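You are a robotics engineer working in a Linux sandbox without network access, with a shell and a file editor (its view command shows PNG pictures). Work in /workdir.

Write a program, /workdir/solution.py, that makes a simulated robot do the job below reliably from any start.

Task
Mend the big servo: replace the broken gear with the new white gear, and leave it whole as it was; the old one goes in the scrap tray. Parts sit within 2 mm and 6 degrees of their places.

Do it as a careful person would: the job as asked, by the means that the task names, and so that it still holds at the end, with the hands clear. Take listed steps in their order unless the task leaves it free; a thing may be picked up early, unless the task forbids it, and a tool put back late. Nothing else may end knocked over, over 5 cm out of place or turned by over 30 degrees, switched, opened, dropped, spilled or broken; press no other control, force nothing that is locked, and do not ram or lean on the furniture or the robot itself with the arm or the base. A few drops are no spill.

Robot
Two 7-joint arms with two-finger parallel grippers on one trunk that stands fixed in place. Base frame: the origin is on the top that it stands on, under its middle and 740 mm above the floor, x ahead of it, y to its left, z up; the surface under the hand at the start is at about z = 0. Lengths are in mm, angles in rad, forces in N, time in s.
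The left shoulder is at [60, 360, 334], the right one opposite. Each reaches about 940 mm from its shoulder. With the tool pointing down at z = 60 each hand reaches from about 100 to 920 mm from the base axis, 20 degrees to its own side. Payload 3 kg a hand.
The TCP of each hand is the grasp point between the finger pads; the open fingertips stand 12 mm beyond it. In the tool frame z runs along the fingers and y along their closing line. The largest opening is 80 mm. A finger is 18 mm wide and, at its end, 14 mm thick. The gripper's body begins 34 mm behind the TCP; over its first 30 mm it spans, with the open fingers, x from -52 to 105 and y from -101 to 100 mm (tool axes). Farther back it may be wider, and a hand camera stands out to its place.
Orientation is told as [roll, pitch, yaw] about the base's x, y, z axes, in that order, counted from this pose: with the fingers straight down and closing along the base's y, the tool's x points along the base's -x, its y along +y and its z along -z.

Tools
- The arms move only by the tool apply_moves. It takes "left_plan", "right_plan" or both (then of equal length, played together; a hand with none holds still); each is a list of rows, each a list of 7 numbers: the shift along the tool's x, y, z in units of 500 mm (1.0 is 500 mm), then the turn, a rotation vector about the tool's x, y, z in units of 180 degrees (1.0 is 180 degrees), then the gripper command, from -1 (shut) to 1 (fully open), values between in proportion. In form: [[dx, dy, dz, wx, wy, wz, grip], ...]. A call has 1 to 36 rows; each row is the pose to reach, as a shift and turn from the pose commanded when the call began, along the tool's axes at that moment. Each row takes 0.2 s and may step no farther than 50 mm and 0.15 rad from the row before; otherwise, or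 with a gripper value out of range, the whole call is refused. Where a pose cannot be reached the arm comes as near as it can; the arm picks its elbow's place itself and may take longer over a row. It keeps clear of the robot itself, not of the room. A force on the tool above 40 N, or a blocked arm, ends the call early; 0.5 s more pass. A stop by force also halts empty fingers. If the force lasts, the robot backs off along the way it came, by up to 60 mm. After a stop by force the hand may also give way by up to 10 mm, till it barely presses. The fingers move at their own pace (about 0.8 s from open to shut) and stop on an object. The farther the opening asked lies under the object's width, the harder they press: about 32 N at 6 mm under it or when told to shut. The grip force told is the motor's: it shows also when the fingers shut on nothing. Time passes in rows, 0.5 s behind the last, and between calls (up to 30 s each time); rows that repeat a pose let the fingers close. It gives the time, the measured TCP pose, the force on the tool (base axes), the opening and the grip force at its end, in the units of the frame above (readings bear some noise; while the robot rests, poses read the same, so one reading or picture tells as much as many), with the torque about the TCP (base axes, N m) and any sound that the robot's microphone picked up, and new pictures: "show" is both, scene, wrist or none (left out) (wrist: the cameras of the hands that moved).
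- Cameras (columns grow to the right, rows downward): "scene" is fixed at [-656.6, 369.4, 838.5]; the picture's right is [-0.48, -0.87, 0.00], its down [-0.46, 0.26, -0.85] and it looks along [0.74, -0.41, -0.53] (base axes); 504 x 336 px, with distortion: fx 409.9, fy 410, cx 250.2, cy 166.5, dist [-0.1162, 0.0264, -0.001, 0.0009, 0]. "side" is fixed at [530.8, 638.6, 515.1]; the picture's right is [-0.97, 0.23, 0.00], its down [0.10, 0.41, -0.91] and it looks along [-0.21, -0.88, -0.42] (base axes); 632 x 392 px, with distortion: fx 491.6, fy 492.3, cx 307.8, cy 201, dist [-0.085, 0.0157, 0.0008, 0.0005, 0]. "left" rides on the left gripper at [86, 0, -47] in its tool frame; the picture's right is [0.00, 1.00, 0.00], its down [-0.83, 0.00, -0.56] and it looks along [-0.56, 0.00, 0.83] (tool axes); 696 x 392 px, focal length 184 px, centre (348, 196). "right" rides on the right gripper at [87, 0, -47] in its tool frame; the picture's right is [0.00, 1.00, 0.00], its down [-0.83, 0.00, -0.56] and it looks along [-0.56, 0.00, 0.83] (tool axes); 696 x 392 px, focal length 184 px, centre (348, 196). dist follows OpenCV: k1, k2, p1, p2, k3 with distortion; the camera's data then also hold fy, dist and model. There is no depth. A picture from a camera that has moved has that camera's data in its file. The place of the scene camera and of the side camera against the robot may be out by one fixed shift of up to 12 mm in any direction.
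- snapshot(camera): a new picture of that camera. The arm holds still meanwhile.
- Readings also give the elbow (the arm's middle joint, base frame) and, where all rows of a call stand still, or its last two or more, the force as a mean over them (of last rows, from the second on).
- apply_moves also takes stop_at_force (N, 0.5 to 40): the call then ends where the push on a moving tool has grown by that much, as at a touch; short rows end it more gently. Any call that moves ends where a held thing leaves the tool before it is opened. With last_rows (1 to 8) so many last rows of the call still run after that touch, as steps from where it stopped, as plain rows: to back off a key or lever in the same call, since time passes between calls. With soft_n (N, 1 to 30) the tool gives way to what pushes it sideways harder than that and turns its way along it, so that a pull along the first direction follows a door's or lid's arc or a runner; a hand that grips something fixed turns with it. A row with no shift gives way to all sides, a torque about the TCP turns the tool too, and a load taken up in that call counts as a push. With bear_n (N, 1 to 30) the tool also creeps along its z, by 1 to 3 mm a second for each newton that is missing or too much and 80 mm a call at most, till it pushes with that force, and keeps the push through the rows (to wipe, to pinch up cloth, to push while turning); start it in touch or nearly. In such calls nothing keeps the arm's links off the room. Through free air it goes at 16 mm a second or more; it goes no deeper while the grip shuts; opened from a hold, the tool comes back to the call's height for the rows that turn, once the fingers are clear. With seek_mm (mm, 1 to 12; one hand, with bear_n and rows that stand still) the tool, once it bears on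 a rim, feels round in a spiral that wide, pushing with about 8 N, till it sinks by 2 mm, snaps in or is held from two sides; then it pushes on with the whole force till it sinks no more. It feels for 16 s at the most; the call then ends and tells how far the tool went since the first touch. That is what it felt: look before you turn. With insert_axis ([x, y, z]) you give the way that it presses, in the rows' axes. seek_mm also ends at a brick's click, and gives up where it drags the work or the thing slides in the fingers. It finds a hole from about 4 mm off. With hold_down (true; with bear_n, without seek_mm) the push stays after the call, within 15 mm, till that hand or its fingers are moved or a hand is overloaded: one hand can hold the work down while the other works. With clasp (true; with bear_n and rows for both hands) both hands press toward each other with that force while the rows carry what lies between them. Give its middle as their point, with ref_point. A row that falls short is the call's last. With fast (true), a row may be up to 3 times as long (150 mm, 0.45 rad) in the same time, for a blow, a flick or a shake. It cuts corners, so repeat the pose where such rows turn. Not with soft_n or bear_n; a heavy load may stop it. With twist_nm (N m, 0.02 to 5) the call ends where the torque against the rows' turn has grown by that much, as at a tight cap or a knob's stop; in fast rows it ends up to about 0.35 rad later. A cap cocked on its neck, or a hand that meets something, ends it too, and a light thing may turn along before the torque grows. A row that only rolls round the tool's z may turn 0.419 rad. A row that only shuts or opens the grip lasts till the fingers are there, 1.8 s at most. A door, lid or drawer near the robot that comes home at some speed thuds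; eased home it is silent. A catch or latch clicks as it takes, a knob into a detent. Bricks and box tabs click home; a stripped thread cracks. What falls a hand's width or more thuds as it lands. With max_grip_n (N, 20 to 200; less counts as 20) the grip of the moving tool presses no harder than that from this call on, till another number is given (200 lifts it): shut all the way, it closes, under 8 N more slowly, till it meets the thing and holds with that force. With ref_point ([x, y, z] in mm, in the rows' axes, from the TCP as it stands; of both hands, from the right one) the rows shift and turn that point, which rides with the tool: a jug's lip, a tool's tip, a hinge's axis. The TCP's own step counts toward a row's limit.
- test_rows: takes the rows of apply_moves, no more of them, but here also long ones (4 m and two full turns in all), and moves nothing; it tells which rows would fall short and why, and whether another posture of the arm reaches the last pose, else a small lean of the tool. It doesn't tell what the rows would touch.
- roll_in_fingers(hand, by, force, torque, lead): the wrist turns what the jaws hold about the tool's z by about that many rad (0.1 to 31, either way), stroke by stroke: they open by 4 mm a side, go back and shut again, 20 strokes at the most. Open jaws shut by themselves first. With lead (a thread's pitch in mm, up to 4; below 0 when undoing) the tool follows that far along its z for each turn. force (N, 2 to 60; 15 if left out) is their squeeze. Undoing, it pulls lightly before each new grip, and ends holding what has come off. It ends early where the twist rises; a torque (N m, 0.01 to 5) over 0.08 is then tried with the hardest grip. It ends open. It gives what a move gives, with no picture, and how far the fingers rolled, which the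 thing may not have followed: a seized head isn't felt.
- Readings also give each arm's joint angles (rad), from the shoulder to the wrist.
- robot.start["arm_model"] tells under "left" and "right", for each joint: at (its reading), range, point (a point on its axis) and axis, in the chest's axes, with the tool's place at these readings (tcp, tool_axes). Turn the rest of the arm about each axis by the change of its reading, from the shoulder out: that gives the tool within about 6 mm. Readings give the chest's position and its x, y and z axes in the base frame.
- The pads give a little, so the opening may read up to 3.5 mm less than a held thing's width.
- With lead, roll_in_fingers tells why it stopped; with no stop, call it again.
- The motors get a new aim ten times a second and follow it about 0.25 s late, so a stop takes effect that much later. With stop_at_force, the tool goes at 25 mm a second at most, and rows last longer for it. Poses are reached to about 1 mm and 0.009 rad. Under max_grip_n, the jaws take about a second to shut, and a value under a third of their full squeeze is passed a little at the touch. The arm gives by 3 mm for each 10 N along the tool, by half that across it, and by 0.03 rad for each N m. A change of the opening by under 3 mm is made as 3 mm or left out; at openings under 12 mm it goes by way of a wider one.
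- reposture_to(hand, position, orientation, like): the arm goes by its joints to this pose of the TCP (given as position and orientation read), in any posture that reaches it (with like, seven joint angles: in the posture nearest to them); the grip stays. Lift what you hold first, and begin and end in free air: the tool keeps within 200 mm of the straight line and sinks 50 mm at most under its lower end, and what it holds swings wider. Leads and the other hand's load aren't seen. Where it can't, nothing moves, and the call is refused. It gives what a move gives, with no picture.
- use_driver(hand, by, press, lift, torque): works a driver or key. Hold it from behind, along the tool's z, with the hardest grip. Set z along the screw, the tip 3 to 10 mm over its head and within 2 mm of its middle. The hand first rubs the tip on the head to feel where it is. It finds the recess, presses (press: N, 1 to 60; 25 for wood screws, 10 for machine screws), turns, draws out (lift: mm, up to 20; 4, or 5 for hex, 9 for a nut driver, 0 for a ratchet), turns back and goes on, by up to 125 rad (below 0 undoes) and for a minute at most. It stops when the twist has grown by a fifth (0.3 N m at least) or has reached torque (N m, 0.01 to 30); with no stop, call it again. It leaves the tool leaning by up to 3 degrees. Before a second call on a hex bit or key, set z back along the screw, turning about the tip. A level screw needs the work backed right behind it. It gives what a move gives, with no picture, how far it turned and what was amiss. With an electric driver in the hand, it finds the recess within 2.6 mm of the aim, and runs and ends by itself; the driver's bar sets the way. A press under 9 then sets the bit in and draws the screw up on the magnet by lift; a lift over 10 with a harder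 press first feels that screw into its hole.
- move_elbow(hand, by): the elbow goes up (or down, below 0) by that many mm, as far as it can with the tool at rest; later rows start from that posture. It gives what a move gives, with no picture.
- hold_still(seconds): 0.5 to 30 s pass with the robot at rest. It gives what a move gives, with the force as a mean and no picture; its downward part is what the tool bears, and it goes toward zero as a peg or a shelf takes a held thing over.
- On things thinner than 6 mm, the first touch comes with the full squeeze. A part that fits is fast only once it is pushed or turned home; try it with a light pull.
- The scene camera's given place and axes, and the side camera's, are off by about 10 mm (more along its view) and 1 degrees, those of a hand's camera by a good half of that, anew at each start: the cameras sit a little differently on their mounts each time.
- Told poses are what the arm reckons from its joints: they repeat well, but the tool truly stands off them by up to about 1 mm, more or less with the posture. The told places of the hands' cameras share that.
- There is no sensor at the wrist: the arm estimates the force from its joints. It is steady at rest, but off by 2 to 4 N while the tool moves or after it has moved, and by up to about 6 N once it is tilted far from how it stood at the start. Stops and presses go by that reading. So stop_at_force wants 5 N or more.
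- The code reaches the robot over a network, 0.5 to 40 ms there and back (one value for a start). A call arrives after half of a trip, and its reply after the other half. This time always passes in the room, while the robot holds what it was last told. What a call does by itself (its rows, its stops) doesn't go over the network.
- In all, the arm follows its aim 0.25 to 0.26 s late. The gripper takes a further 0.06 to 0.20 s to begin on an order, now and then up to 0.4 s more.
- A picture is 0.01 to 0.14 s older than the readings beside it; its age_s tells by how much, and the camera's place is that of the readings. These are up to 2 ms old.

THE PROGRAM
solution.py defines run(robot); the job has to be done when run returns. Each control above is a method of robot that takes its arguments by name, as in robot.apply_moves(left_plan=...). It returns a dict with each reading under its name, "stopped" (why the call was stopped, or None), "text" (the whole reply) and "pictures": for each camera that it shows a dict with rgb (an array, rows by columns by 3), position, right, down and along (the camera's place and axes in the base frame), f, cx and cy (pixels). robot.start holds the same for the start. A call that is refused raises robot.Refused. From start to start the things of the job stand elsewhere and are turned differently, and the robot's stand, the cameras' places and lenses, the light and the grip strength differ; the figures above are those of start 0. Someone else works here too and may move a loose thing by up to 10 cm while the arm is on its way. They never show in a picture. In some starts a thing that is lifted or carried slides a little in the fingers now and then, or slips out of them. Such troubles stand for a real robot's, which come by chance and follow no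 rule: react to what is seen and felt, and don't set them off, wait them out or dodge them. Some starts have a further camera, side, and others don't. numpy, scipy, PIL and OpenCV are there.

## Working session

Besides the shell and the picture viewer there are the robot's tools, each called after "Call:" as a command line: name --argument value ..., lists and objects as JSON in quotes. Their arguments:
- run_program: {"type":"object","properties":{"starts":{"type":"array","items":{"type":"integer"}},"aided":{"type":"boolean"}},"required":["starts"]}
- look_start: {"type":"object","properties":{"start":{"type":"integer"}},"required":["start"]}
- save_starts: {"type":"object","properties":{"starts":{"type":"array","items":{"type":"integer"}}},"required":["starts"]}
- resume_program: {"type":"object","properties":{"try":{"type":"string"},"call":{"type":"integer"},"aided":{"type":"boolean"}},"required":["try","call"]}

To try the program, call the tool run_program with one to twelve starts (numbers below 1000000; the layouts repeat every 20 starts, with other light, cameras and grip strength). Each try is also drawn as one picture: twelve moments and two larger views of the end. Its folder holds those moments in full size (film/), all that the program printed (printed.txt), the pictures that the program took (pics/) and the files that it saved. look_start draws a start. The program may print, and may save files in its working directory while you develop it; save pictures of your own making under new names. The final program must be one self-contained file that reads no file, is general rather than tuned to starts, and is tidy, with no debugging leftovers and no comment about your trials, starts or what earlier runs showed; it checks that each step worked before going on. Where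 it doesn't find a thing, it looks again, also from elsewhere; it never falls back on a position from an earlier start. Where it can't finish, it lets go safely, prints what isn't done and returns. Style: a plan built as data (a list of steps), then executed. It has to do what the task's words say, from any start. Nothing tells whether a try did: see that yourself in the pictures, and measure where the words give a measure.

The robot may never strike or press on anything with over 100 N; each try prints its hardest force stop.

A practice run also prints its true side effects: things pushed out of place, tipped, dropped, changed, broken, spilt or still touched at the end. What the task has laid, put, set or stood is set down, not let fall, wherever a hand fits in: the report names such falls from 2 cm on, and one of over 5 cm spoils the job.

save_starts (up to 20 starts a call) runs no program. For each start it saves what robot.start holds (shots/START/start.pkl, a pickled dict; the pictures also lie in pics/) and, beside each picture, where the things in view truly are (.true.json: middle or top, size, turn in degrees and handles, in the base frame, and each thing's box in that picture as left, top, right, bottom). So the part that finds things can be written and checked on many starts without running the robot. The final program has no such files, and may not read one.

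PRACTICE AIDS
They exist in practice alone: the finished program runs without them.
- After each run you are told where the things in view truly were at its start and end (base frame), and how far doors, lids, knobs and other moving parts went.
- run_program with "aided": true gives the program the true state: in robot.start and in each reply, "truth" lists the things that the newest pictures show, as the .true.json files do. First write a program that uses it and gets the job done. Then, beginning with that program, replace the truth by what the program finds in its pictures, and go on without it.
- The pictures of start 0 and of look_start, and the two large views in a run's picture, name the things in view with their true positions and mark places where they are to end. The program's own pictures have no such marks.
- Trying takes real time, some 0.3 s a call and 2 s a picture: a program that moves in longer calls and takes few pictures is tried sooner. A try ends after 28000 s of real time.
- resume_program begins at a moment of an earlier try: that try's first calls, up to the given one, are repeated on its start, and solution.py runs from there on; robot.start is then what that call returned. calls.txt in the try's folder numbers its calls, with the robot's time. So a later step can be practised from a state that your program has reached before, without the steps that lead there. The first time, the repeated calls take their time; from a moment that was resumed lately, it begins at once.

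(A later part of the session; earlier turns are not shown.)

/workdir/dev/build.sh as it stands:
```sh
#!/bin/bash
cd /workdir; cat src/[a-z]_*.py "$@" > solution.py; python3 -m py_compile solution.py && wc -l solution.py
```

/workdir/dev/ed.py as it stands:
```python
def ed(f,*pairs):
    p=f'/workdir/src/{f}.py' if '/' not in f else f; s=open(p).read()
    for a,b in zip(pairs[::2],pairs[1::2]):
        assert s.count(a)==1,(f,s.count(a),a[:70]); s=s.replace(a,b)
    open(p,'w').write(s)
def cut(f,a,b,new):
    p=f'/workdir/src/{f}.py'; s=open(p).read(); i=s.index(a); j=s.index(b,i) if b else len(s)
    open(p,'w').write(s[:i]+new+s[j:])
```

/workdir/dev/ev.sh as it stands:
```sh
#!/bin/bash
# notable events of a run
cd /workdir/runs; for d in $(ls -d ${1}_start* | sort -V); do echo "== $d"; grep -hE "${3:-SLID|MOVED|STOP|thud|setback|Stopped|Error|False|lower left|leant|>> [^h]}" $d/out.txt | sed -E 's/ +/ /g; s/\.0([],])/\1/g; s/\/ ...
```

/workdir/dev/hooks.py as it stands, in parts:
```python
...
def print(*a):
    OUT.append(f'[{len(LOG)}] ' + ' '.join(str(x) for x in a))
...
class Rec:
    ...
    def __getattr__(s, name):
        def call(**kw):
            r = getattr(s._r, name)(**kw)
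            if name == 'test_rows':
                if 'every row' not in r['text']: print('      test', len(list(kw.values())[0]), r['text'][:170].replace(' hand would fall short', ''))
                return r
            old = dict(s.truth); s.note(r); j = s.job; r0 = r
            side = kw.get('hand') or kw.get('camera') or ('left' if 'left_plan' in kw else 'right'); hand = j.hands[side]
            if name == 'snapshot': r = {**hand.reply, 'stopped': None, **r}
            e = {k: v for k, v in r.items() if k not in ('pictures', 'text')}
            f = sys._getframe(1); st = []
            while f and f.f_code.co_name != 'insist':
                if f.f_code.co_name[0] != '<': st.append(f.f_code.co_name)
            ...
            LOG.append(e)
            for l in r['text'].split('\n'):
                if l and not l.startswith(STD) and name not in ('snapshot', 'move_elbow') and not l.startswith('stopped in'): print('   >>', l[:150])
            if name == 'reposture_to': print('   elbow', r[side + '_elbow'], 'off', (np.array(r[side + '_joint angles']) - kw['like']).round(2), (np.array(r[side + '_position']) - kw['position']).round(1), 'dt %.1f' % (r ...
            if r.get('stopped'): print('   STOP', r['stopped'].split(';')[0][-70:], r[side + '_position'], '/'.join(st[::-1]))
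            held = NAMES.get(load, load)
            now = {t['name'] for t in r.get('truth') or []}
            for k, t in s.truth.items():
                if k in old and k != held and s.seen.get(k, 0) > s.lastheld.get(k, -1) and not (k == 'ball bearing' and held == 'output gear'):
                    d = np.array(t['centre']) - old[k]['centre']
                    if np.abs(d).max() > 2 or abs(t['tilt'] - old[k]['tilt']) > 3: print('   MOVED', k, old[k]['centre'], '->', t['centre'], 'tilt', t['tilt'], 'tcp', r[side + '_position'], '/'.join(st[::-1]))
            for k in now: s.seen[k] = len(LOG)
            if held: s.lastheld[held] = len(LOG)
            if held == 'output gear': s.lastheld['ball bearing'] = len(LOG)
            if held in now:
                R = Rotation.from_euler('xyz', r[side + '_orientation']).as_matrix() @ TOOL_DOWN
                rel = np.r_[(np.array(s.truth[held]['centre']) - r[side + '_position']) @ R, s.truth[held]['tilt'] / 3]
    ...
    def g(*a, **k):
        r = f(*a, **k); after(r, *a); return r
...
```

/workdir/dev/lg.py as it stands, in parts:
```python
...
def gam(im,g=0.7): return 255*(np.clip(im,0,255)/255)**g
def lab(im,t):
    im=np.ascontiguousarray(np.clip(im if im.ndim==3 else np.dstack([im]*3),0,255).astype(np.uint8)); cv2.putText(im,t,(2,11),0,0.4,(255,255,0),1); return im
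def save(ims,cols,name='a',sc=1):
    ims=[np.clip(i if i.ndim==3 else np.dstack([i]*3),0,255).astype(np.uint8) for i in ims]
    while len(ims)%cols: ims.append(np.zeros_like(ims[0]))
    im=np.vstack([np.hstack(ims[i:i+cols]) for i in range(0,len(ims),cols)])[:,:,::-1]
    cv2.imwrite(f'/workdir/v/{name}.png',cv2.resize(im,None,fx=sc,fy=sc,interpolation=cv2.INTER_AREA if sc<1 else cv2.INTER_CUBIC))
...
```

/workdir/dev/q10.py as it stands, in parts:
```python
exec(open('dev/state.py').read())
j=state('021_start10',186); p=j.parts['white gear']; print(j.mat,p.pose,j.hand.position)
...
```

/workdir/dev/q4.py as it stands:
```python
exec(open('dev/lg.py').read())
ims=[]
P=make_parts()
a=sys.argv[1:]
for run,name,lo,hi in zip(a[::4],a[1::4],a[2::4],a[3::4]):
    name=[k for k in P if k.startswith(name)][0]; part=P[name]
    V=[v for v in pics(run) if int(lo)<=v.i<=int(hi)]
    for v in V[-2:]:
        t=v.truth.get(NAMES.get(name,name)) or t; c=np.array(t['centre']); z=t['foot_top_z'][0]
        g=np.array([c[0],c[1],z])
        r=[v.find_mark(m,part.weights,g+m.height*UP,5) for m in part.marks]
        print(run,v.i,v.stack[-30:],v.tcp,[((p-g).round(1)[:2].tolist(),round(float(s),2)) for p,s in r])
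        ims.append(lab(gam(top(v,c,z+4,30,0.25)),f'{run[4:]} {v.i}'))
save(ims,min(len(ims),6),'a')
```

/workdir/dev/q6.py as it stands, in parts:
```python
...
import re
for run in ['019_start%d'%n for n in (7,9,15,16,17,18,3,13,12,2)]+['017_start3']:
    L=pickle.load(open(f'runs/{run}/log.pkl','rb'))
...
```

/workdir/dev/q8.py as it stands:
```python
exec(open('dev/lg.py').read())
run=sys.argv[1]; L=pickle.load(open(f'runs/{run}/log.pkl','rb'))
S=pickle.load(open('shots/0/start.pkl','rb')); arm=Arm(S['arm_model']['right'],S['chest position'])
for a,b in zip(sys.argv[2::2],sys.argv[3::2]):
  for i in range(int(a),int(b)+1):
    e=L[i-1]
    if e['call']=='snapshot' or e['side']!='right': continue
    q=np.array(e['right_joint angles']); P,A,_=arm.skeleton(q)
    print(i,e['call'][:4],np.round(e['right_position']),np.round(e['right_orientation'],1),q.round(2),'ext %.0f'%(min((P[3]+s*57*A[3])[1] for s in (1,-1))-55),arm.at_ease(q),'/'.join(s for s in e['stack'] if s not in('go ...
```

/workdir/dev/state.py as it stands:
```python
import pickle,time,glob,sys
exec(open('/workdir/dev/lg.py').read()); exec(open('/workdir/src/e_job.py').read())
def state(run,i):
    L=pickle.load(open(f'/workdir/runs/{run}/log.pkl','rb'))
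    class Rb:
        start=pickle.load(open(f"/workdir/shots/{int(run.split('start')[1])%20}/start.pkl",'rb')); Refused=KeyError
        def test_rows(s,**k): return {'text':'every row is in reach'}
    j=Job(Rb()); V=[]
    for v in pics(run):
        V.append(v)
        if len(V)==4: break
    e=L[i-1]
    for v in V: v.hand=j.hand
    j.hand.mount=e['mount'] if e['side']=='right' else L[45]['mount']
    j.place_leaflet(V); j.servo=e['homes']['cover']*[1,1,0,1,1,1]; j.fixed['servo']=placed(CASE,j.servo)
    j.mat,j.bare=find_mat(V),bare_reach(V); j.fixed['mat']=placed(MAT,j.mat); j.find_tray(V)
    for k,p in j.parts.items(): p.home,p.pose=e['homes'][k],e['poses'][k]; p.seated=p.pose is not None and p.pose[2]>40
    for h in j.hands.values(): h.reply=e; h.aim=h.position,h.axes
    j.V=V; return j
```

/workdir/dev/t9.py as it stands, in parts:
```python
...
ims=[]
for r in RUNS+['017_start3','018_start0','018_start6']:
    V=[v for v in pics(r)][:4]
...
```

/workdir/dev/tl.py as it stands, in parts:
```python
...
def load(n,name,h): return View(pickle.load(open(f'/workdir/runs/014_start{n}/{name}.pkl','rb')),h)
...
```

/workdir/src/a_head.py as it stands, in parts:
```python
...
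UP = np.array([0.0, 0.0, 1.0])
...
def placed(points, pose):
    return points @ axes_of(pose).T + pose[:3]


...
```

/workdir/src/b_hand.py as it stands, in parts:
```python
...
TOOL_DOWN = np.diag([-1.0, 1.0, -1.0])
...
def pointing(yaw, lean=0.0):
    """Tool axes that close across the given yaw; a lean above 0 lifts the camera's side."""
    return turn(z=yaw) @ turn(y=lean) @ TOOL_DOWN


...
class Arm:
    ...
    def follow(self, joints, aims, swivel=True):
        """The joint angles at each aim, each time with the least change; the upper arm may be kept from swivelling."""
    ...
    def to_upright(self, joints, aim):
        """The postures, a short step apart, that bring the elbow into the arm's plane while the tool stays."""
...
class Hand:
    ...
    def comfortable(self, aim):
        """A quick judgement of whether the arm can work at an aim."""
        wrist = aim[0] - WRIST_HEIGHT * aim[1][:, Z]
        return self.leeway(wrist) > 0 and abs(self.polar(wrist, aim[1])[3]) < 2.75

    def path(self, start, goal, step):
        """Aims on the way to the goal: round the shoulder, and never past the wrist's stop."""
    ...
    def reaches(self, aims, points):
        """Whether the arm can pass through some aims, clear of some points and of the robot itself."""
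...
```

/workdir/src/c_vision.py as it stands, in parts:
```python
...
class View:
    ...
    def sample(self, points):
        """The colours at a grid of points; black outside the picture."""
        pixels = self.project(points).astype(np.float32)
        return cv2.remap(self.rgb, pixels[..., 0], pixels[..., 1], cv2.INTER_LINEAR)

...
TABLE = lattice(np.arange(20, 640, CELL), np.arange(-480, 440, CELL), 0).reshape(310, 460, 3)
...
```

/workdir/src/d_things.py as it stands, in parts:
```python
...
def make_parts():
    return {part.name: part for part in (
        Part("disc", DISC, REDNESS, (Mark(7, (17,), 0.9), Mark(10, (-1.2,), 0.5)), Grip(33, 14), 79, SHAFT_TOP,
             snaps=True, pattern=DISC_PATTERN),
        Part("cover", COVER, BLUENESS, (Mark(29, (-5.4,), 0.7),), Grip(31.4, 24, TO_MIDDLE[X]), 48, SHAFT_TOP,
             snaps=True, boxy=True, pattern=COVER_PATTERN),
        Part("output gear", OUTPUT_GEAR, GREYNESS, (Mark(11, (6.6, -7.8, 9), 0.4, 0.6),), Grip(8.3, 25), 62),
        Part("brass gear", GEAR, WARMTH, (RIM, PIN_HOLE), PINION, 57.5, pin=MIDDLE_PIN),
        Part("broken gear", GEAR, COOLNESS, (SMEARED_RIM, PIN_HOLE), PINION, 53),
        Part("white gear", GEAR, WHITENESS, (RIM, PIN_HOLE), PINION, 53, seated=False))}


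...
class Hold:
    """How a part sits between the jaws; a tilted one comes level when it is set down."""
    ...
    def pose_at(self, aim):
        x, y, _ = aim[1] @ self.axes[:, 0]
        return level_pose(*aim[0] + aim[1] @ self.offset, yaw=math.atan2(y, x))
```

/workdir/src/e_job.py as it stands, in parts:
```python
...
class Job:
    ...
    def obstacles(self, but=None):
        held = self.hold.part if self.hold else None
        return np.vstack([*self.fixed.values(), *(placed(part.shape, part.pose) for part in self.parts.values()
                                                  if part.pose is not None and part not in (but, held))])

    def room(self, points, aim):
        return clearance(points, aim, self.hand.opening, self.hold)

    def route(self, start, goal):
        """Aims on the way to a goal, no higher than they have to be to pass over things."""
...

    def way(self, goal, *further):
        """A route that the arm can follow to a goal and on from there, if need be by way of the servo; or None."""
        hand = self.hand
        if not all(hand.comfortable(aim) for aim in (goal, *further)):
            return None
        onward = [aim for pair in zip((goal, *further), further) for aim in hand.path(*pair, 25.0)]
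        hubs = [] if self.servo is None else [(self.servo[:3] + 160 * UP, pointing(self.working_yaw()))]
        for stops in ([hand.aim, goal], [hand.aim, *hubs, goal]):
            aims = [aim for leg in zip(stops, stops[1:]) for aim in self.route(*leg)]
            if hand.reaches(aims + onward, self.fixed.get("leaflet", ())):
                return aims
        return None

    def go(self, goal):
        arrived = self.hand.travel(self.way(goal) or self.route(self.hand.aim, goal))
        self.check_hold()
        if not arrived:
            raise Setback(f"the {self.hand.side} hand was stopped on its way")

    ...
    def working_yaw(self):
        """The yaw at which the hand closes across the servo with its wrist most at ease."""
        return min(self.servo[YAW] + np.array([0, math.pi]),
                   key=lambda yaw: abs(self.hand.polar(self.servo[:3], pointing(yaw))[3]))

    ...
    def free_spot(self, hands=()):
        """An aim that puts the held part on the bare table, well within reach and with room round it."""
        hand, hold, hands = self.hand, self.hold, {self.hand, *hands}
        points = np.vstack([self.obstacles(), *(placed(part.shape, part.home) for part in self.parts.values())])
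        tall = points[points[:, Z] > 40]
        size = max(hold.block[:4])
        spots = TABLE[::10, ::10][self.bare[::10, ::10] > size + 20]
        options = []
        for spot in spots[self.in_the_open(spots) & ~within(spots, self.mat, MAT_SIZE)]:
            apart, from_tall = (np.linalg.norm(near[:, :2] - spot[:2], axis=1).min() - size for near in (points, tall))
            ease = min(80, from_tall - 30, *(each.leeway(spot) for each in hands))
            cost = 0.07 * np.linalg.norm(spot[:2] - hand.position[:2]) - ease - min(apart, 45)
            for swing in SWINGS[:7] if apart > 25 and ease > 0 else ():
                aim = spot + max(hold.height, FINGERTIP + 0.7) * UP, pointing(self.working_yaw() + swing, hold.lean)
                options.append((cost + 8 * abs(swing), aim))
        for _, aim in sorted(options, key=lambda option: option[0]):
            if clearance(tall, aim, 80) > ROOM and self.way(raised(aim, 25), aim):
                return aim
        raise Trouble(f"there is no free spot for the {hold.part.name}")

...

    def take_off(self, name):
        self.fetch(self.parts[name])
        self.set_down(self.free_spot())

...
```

```bash
cd /workdir; cat > /tmp/e4.py <<'E'
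exec(open('/workdir/dev/ed.py').read())
cut('e_job','    def way(','    def go(','''    def way(self, goal, *further):
        """A route that the arm can follow to a goal and on from there, or None.

        If the direct one will not do, the hand turns over the servo, where it has room."""
        hand = self.hand
        if not all(hand.comfortable(aim) for aim in (goal, *further)):
            return None
        onward = [aim for leg in zip((goal, *further), further) for aim in hand.path(*leg, 25.0)]
        detour = [] if self.servo is None else [(self.servo[:3] + [30, 30, 150], aim[1]) for aim in (hand.aim, goal)]
        for stops in ([hand.aim, goal], [hand.aim, *detour, goal]):
            aims = [aim for leg in zip(stops, stops[1:]) for aim in self.route(*leg)]
            if hand.reaches(aims + onward, self.fixed.get("leaflet", ())):
                return aims
        return None

''')
ed('e_job','ease = min(80, from_tall - 30, *','ease = min(80, from_tall - 30, spot[X] - 80, *')
ed('/workdir/dev/hooks.py',"print('      test', len(list(kw.values())[0]), r['text'][:170].replace(' hand would fall short', ''))","print('      test', len(list(kw.values())[0]), r['text'][r['text'].find('(row'):].split(';')[0])")
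E
python3 /tmp/e4.py; cat > dev/q11.py <<'E'
exec(open('dev/state.py').read())
ims=[]
for run in ['019_start%d'%n for n in (2,3,8,12,13,15)]+['021_start%d'%n for n in (7,9,10,17)]+['018_start0','018_start6']:
    L=pickle.load(open(f'runs/{run}/log.pkl','rb')); i=[k for k,e in enumerate(L) if 'take_off' in e['stack']][0]+1
    j=state(run,i); h=j.hand
    im=np.clip(gam(np.max([v.sample(TABLE) for v in j.V[1:3]],0)),0,255).astype(np.uint8).copy()
    px=lambda p:(int((p[1]+480)/2),int((p[0]-20)/2))
    for p in j.obstacles(): cv2.circle(im,px(p),0,(255,255,0) if p[2]>40 else (0,255,255),-1)
    for k,n in enumerate(['disc','cover','output gear','brass gear','white gear']):
        p=j.parts[n]; g=p.grip; pos=placed(np.array([g.along,0,g.height]),p.pose); A=pointing(j.working_yaw())
        def put(pos,A):
            h.reply=dict(h.reply); h.reply['right_position']=pos; h.reply['right_orientation']=Rotation.from_matrix(A@TOOL_DOWN).as_euler('xyz')
            h.reply['right_joint angles']=list(h.arm.follow(h.arm.to_upright(h.joints,h.aim)[-1],h.path(h.aim,(pos,A),25),False))[-1]; h.aim=(pos,A)
        put(pos,A); j.hold=Hold(p,g,h); put(pos+45*UP,A); h.opening=0
        aim=j.free_spot(); p.pose=j.hold.pose_at(aim); p.seated=False; j.hold=None
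        cv2.circle(im,px(aim[0]),8,(255,0,0),1); cv2.putText(im,str(k),px(aim[0]+[8,-8,0]),0,.4,(255,255,255),1)
    ims.append(lab(im[::-1,::-1][60:,30:-20],run))
save(ims,3,'a',0.9)
E
python3 dev/q11.py
```

```text
(no output)
```

View /workdir/v/a.png

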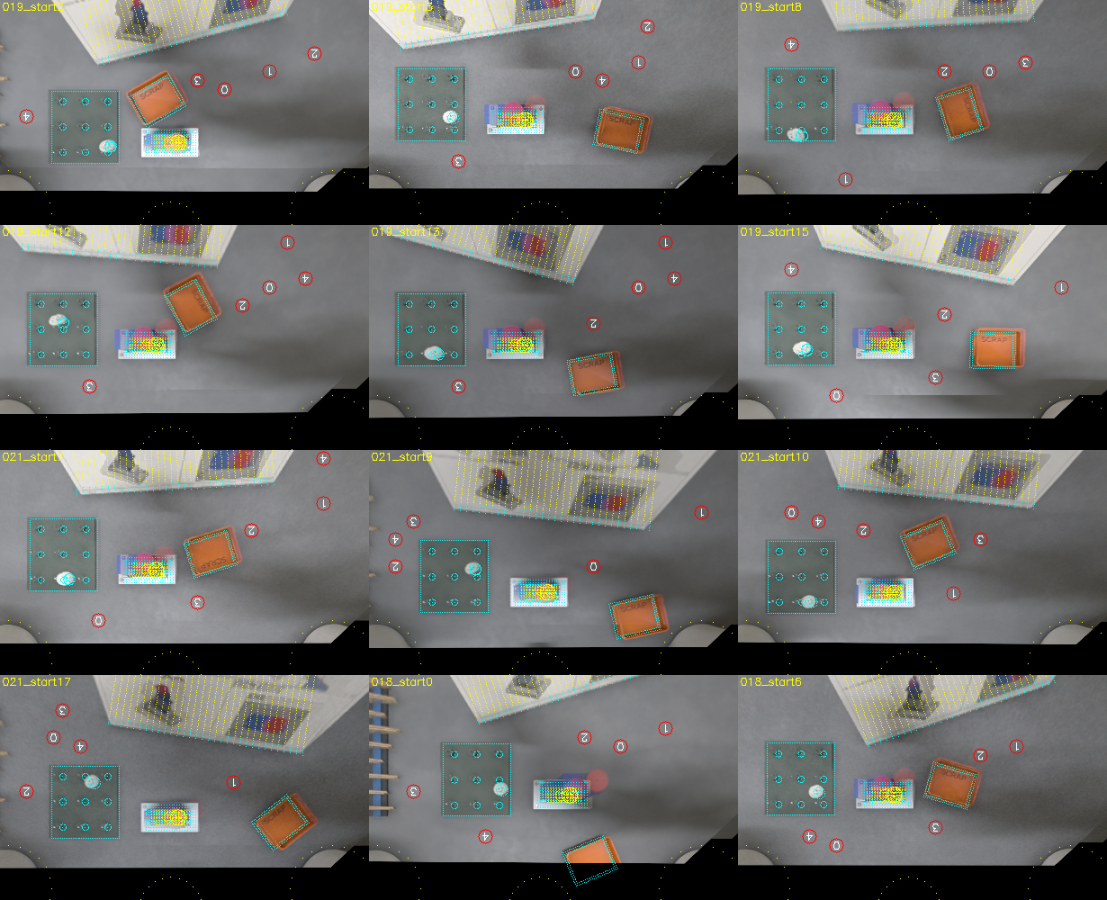

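```bash
cd /workdir; dev/build.sh dev/hooks.py
```

```text
1297 solution.py
```

Call:
run_program --starts '[7,9,10,15,16,18]' --aided true

```text
start 7: the program ran to its end; ended at 562 s after 596 calls; force stops 0; side effects: none; picture: runs/024_start7/film.png
truly, at the start (base frame, mm): white gear middle [232.0, 224.0, 15.0], turned -97.0 degrees; gear cover middle [253.0, 50.0, 63.0], turned -90.0 degrees; servo disc middle [253.0, 33.0, 84.0], turned -90.0 degrees; scrap tray top [289.0, -88.0, 4.0], turned 107.0 degrees; number six rib middle [487.0, 483.0, 18.0], turned -180.0 degrees; number three rib middle [454.0, 476.0, 18.0], turned 180.0 degrees; servo leaflet middle [527.0, -9.0, 133.0], turned -87.0 degrees; number eight rib middle [421.0, 487.0, 18.0], turned -180.0 degrees; number one rib middle [388.0, 471.0, 18.0], turned 180.0 degrees; number five rib middle [355.0, 480.0, 18.0], turned -180.0 degrees; number nine rib middle [322.0, 489.0, 18.0], turned -180.0 degrees; number two rib middle [289.0, 474.0, 18.0], turned -180.0 degrees
truly, at the end (base frame, mm): white gear middle [253.0, 33.0, 58.0], turned -97.0 degrees; gear cover middle [253.0, 50.0, 63.0], turned -90.0 degrees; servo disc middle [253.0, 33.0, 84.0], turned -90.0 degrees; broken gear middle [282.0, -90.0, 9.0], turned 1.0 degrees; scrap tray top [289.0, -88.0, 4.0], turned 107.0 degrees
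calls 452 cpu 11 setbacks 0 | [452] The servo is mended.

start 9: the program ran to its end; ended at 707 s after 715 calls; force stops 0; side effects: none; picture: runs/024_start9/film.png
truly, at the start (base frame, mm): white gear middle [255.0, 143.0, 15.0], turned -65.0 degrees; gear cover middle [203.0, 0.0, 63.0], turned -90.0 degrees; servo disc middle [203.0, -17.0, 84.0], turned -90.0 degrees; scrap tray top [148.0, -212.0, 4.0], turned -78.0 degrees; servo leaflet middle [460.0, -32.0, 133.0], turned -96.0 degrees
truly, at the end (base frame, mm): white gear middle [203.0, -17.0, 58.0], turned -65.0 degrees; gear cover middle [203.0, 0.0, 63.0], turned -90.0 degrees; servo disc middle [203.0, -17.0, 84.0], turned -89.0 degrees; broken gear middle [148.0, -212.0, 9.0], turned -138.0 degrees; scrap tray top [148.0, -212.0, 4.0], turned -78.0 degrees
calls 590 cpu 11 setbacks 1 | [590] The servo is mended.

start 10: the program ran to its end; ended at 1219 s after 1247 calls; force stops 0; side effects: none; picture: runs/024_start10/film.png
truly, at the start (base frame, mm): white gear middle [182.0, 217.0, 11.0], turned -105.0 degrees; gear cover middle [203.0, 50.0, 63.0], turned -90.0 degrees; servo disc middle [203.0, 33.0, 84.0], turned -90.0 degrees; scrap tray top [310.0, -43.0, 4.0], turned -68.0 degrees; servo leaflet middle [507.0, -69.0, 133.0], turned -96.0 degrees; number six rib middle [437.0, 483.0, 18.0], turned -180.0 degrees; number three rib middle [404.0, 476.0, 18.0], turned -180.0 degrees; number eight rib middle [371.0, 487.0, 18.0], turned -180.0 degrees; number one rib middle [338.0, 472.0, 18.0], turned -180.0 degrees; number five rib middle [305.0, 481.0, 18.0], turned -180.0 degrees; number nine rib middle [272.0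, 490.0, 18.0], turned -180.0 degrees; scrap tray middle [310.0, -43.0, 10.0], turned -68.0 degrees; number two rib middle [239.0, 474.0, 18.0], turned -180.0 degrees
truly, at the end (base frame, mm): black gear middle [203.0, 52.0, 53.0], turned -90.0 degrees; white gear middle [203.0, 33.0, 58.0], turned -104.0 degrees; brass gear middle [203.0, 52.0, 63.0], turned -90.0 degrees; output gear middle [203.0, 33.0, 74.0], turned -89.0 degrees; ball bearing middle [203.0, 33.0, 70.0], turned -88.0 degrees; gear cover middle [180.0, -100.0, 15.0], turned 91.0 degrees; servo disc middle [380.0, 259.0, 5.0], turned -90.0 degrees; broken gear middle [318.0, -41.0, 9.0], turned -158.0 degrees; scrap tray top [310.0, -43.0, 4.0], turned -68.0 degrees
calls 1008 cpu 18 setbacks 6 | [1004] Stopped: too many setbacks. Not done: put the cover back; put the disc back; see that the broken gear is still in the tray; clear the hands

start 15: the program ran to its end; ended at 616 s after 641 calls; force stops 0; side effects: none; picture: runs/024_start15/film.png
truly, at the start (base frame, mm): white gear middle [243.0, 225.0, 15.0], turned -57.0 degrees; gear cover middle [253.0, 50.0, 63.0], turned -90.0 degrees; servo disc middle [253.0, 33.0, 84.0], turned -90.0 degrees; scrap tray top [241.0, -187.0, 4.0], turned -91.0 degrees; servo leaflet middle [517.0, -39.0, 133.0], turned -101.0 degrees; number six rib middle [487.0, 483.0, 18.0], turned -180.0 degrees; number three rib middle [454.0, 476.0, 18.0], turned -180.0 degrees; scrap tray middle [241.0, -187.0, 10.0], turned -91.0 degrees; number eight rib middle [421.0, 487.0, 18.0], turned -180.0 degrees; number one rib middle [388.0, 472.0, 18.0], turned -180.0 degrees
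truly, at the end (base frame, mm): white gear middle [253.0, 33.0, 58.0], turned -80.0 degrees; gear cover middle [253.0, 50.0, 63.0], turned -90.0 degrees; servo disc middle [253.0, 33.0, 84.0], turned -90.0 degrees; scrap tray top [241.0, -187.0, 4.0], turned -91.0 degrees
calls 503 cpu 12 setbacks 1 | [503] The servo is mended.

start 16: the program ran to its end; ended at 601 s after 630 calls; force stops 0; side effects: none; picture: runs/024_start16/film.png
truly, at the start (base frame, mm): white gear middle [273.0, 236.0, 16.0], turned -88.0 degrees; gear cover middle [253.0, 50.0, 63.0], turned -90.0 degrees; servo disc middle [253.0, 33.0, 84.0], turned -90.0 degrees; scrap tray top [275.0, -108.0, 4.0], turned 162.0 degrees; servo leaflet middle [477.0, 5.0, 133.0], turned -98.0 degrees; number three rib middle [454.0, 476.0, 18.0], turned 180.0 degrees; number six rib middle [487.0, 483.0, 18.0], turned -180.0 degrees; number one rib middle [388.0, 471.0, 18.0], turned 180.0 degrees; number eight rib middle [421.0, 487.0, 18.0], turned -180.0 degrees; number five rib middle [355.0, 480.0, 18.0], turned -180.0 degrees; number nine rib middle [322.0, 489.0, 18.0], turned -180.0 degrees; number two rib middle [289.0, 474.0, 18.0], turned -180.0 degrees; number seven rib middle [256.0, 485.0, 18.0], turned -180.0 degrees; scrap tray middle [275.0, -108.0, 10.0], turned 162.0 degrees
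truly, at the end (base frame, mm): white gear middle [253.0, 33.0, 58.0], turned -28.0 degrees; gear cover middle [253.0, 50.0, 63.0], turned -90.0 degrees; servo disc middle [253.0, 33.0, 84.0], turned -90.0 degrees; broken gear middle [274.0, -108.0, 9.0], turned -154.0 degrees; scrap tray top [275.0, -108.0, 4.0], turned 162.0 degrees
calls 478 cpu 11 setbacks 0 | [478] The servo is mended.

start 18: the program ran to its end; ended at 590 s after 613 calls; force stops 0; side effects: none; picture: runs/024_start18/film.png
truly, at the start (base frame, mm): white gear middle [204.0, 195.0, 11.0], turned -99.0 degrees; gear cover middle [203.0, 50.0, 63.0], turned -90.0 degrees; servo disc middle [203.0, 33.0, 84.0], turned -90.0 degrees; scrap tray top [108.0, -119.0, 4.0], turned -59.0 degrees; servo leaflet middle [488.0, -1.0, 133.0], turned -103.0 degrees; number six rib middle [437.0, 483.0, 18.0], turned -180.0 degrees; number three rib middle [404.0, 476.0, 18.0], turned -180.0 degrees; number eight rib middle [371.0, 487.0, 18.0], turned -180.0 degrees; number one rib middle [338.0, 472.0, 18.0], turned -180.0 degrees
truly, at the end (base frame, mm): gear cover middle [203.0, 50.0, 63.0], turned -90.0 degrees; servo disc middle [203.0, 33.0, 84.0], turned -90.0 degrees; broken gear middle [108.0, -119.0, 9.0], turned 166.0 degrees; scrap tray top [108.0, -119.0, 4.0], turned -59.0 degrees
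calls 472 cpu 13 setbacks 2 | [472] The servo is mended.
```

```bash
cd /workdir; dev/ev.sh 024 10; grep -h "elbow" runs/024_*/out.txt | awk '{print $NF}' | sort -n | awk '{a[NR]=$1} END {print NR, a[int(NR/2)], a[NR-2], a[NR-1], a[NR]}'
```

```text
== 024_start7
[209] lower left 3.0 [160.6 219.7 15.8] [-2.2 0.2 0.5]
== 024_start9
[89] SLID gear cover [0.2 0. 9.3 0. ] -> [-0.3 0.4 12.4 0. ] tilt 0 tcp [380.4, -360.4, 49.4] w 31.1 take_off/set_down
[96] lower left 2.2 [ 380.5 -360. 26.7] [-1.2 2.5 1.2]
[134] >> right hand out of reach, approached as far as the arm can: row 1 (row 1: the arm would meet the robot's body; short by 12.0 mm and 0.0 rad)
[163] lower left 4.0 [360. 279.9 20.8] [1.4 0.6 1.1]
[416] lower left 1.7 [2.035e+02 1.000e-01 7.560e+01] [0.1 0.7 1.1]
[450] SLID servo disc [-0.2 -0.3 9.5 0. ] -> [-0.3 0.5 14.5 0.3] tilt 1 tcp [246.5, -85.3, 78.5] w 32.5 put_on
[461] lower left 5.1 [203.6 -16.8 99.9] [-1.3 -0.4 2.1]
[472] lower left 5.2 [203.7 -16.7 99.9] [-0.8 0.4 2.9]
[484] lower left 5.0 [203.5 -17.8 100.1] [-3.4 2.2 2.3]
[495] lower left 5.3 [202.7 -17. 100.1] [0.8 0. 1.4]
== 024_start10
[404] setback: the cover does not come to lie level within reach
[549] setback: the cover does not come to lie level within reach
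[698] lower left 4.0 [ 179.9 -100.1 31.3] [ 1.3 -0.9 0.7]
[700] setback: the cover does not come to lie level within reach
[797] lower left 1.7 [ 179.7 -100. 28.2] [ 0. 0.4 -0.2]
[799] setback: the cover does not come to lie level within reach
[868] lower left 1.7 [180. -99.9 29. ] [ 0.8 -0.1 -0.9]
[903] setback: the cover does not come to lie level within reach
[1004] setback: the cover does not come to lie level within reach
[1004] Stopped: too many setbacks. Not done: put the cover back; put the disc back; see that the broken gear is still in the tray; clear the hands
== 024_start15
[219] SLID white gear [1.4 0.3 6.5 7. ] -> [0.8 0.5 6.1 5.3] tilt 16 tcp [422.5, 261.8, 14.1] w 24.4 put_on/fetch/set_down/lower
[220] lower left 1.4 [422.2 260.6 14.1] [-0.4 -0.4 -0.1]
[396] lower left 1.7 [252.8 50.3 75. ] [-0.6 -0.7 0.2]
[454] sits disc False true (253 33 79 | 0 -109)
[454] setback: the disc does not sit in its place
== 024_start16
== 024_start18
[58] STOP stopped in row 9 (right hand): the held thing left the tool [259.8, -100.3, 38.8] take_off/set_down
[58] SLID servo disc [-0.2 -0.1 8.7 0. ] -> [-4.3 -0.2 33.8 0. ] tilt 0 tcp [259.8, -100.3, 38.8] w 0.0 take_off/set_down
[58] setback: the disc slipped from the fingers
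[227] >> right hand out of reach, approached as far as the arm can: row 2 (row 2: the arm would meet the robot's body; short by 21.0 mm and 0.0 rad)
[227] setback: the right hand was stopped on its way
159 0.7 5.8 6.9 10.2
```

```bash
cd /workdir; grep -H "elbow" runs/024_*/out.txt | awk '$NF>3' | sed -E 's/ +/ /g' | cut -c6-160; echo; sed -n '/^\[4[0-9][0-9]\]/p' runs/024_start15/out.txt | grep -v "elbow\|test" | cut -c1-150; grep -E "disc" runs/024_start15/out.txt | head -4 | cut -c1-150; echo; grep -B3 -A3 "out of reach" runs/024_start9/out.txt runs/024_start18/out.txt | cut -c6-170; python3 dev/q8.py 024_start9 132 134;  python3 dev/q8.py 024_start18 224 227
```

```text
024_start10/out.txt:[410] elbow [115.9, -294.0, 649.2] off [-0. -0.05 -0.26 0.01 -0.92 0.04 0.65] [-0.3 0.2 -0.1] dt 2.0 dev 6.9
024_start16/out.txt:[265] elbow [180.0, -180.7, 579.9] off [-0. -0. 0. -0. 0. 0. -0.01] [ 0.2 -0. -0. ] dt 1.2 dev 3.4
024_start16/out.txt:[421] elbow [154.9, -174.1, 584.9] off [-0.02 0. 0.02 -0. -0.01 0. 0. ] [ 0.3 -0.2 0.3] dt 1.1 dev 3.2
024_start9/out.txt:[135] elbow [301.0, -140.1, 347.1] off [ 0.02 -0.06 -0.06 0. 0.07 -0.05 -0.01] [ 0.2 -0.5 -0.4] dt 1.3 dev 10.2
024_start9/out.txt:[136] elbow [280.9, -125.9, 387.9] off [ 0.03 -0.03 -0.04 -0. 0.05 -0.03 -0.01] [-0.3 -0.3 -0.1] dt 1.1 dev 5.8
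024_start9/out.txt:[137] elbow [254.0, -111.1, 418.9] off [ 0.02 -0.01 -0.03 -0.01 0.04 -0.01 -0.02] [ 0.3 -0.2 -0.3] dt 1.1 dev 5.3
024_start9/out.txt:[138] elbow [222.8, -98.1, 440.0] off [ 0. 0. 0. -0.01 0. 0.01 0. ] [ 0.1 0.1 -0.1] dt 1.0 dev 4.1
024_start9/out.txt:[139] elbow [186.0, -84.0, 455.0] off [-0. 0. 0.01 -0. -0. 0. 0. ] [-0.2 -0.4 -0.9] dt 1.2 dev 4.9

[405]    >> heard: snap
[408]   let go (253.1 33.5 48.0 | 0 0 90.1)
[411]   mark [0.1 0.4 0. ] 1.04
[411]   sits cover True true (253 33 48 | 0 -90)
[411] put_on disc
[416]   inspect disc True (140.2 160.3 0.6 | 0 0 90.3) true (140 160 0 | 0 -90)
[434]   took disc right w 33.0 [-0.1  0.  14.6]
[448]    >> heard: snap
[451]   let go (253.1 33.5 79.0 | 0 0 90.0)
[454]   sits disc False true (253 33 79 | 0 -109)
[454] setback: the disc does not sit in its place
[459]   inspect disc True (253.0 33.5 79.1 | 0 0 70.7) true (253 33 79 | 0 -109)
[472]    >> heard: pop
[472]   took disc right w 33.0 [-0.2 -0.  13.9]
[485]    >> heard: snap
[488]   let go (253.1 33.5 79.0 | 0 0 90.0)
[491]   mark [-0.   0.7 -0. ] 0.97
[491]   sits disc True true (253 33 79 | 0 -90)
[491] scrap broken gear
[495]   tray True 2 (241.7 -186.6 0.0 | 0 0 88.5)
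[499]   inspect broken gear True (241.6 -186.6 4.2 | 0 0 -1.3) true (242 -187 4 | 0 179)
[499] rest
[40] take_off disc
[57]   took disc right w 33.0 [ 0.1  0.  14. ]
[411] put_on disc
[416]   inspect disc True (140.2 160.3 0.6 | 0 0 90.3) true (140 160 0 | 0 -90)

024_start9/out.txt-[108]    elbow [87.1, -289.9, 652.2] off [-0.35 -0.    0.35  0.    0.03 -0.01 -0.02] [-0.4 -0.1 -0.1] dt 1.3 dev 0.5
024_start9/out.txt-[125]   took output gear right w 8.4 [ 0.1 -0.  25. ]
024_start9/out.txt-[125]       test 9 (row 9: the arm would meet the robot's body
024_start9/out.txt:[134]    >> right hand out of reach, approached as far as the arm can: row 1 (row 1: the arm would meet the robot's body; short by 12.0 mm and 0.0
024_start9/out.txt-[134]   let go (260.4 319.6 0.0 | 0 0 90.1)
024_start9/out.txt-[134] take_off brass gear
024_start9/out.txt-[135]    elbow [301.0, -140.1, 347.1] off [ 0.02 -0.06 -0.06  0.    0.07 -0.05 -0.01] [ 0.2 -0.5 -0.4] dt 1.3 dev 10.2

024_start18/out.txt-[226]       test 18 (row 17: the arm would meet the other arm
024_start18/out.txt-[226]       test 9 (row 1: the arm would meet the robot's body
024_start18/out.txt-[226]       test 8 (row 1: the arm would meet the robot's body
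024_start18/out.txt:[227]    >> right hand out of reach, approached as far as the arm can: row 2 (row 2: the arm would meet the robot's body; short by 21.0 mm and 0.
024_start18/out.txt-[227] setback: the right hand was stopped on its way
024_start18/out.txt-[228]       test 9 (row 1: the arm would meet the robot's body
024_start18/out.txt-[228]       test 14 (row 14: the arm would meet the robot's body
132 appl [260. 320.  25.] [0.  0.  1.6] [ 0.44  1.72  1.5   1.39 -1.7   1.48  0.27] ext -216 False take_off/set_down/lower/rise
133 appl [260. 320.  25.] [0.  0.  1.6] [ 0.44  1.72  1.5   1.39 -1.7   1.48  0.27] ext -216 False ake_off/set_down/let_go/set_jaws
134 appl [260. 320.  25.] [0.  0.  1.6] [ 0.44  1.72  1.5   1.39 -1.7   1.48  0.27] ext -216 False take_off/set_down/let_go/rise
225 appl [ 98. -52.  88.] [ 0.  -0.   1.4] [ 1.08 -0.06  0.4   3.    0.13  0.2   0.  ] ext -356 True in_tray/locate/inspect/look_down
227 appl [ 98. -52.  88.] [ 0.  -0.   1.4] [ 1.09 -0.06  0.4   3.    0.13  0.2   0.  ] ext -356 True n/fetch/locate/inspect/look_down
```

```bash
cd /workdir; ls; wc -l src/*.py; cat dev/build.sh
```

```text
__pycache__
dev
old
pics
runs
shots
solution.py
src
start0
v
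   83 src/a_head.py
  231 src/b_hand.py
  248 src/c_vision.py
  159 src/d_things.py
  481 src/e_job.py
 1202 total
#!/bin/bash
cd /workdir; cat src/[a-z]_*.py "$@" > solution.py; python3 -m py_compile solution.py && wc -l solution.py
```

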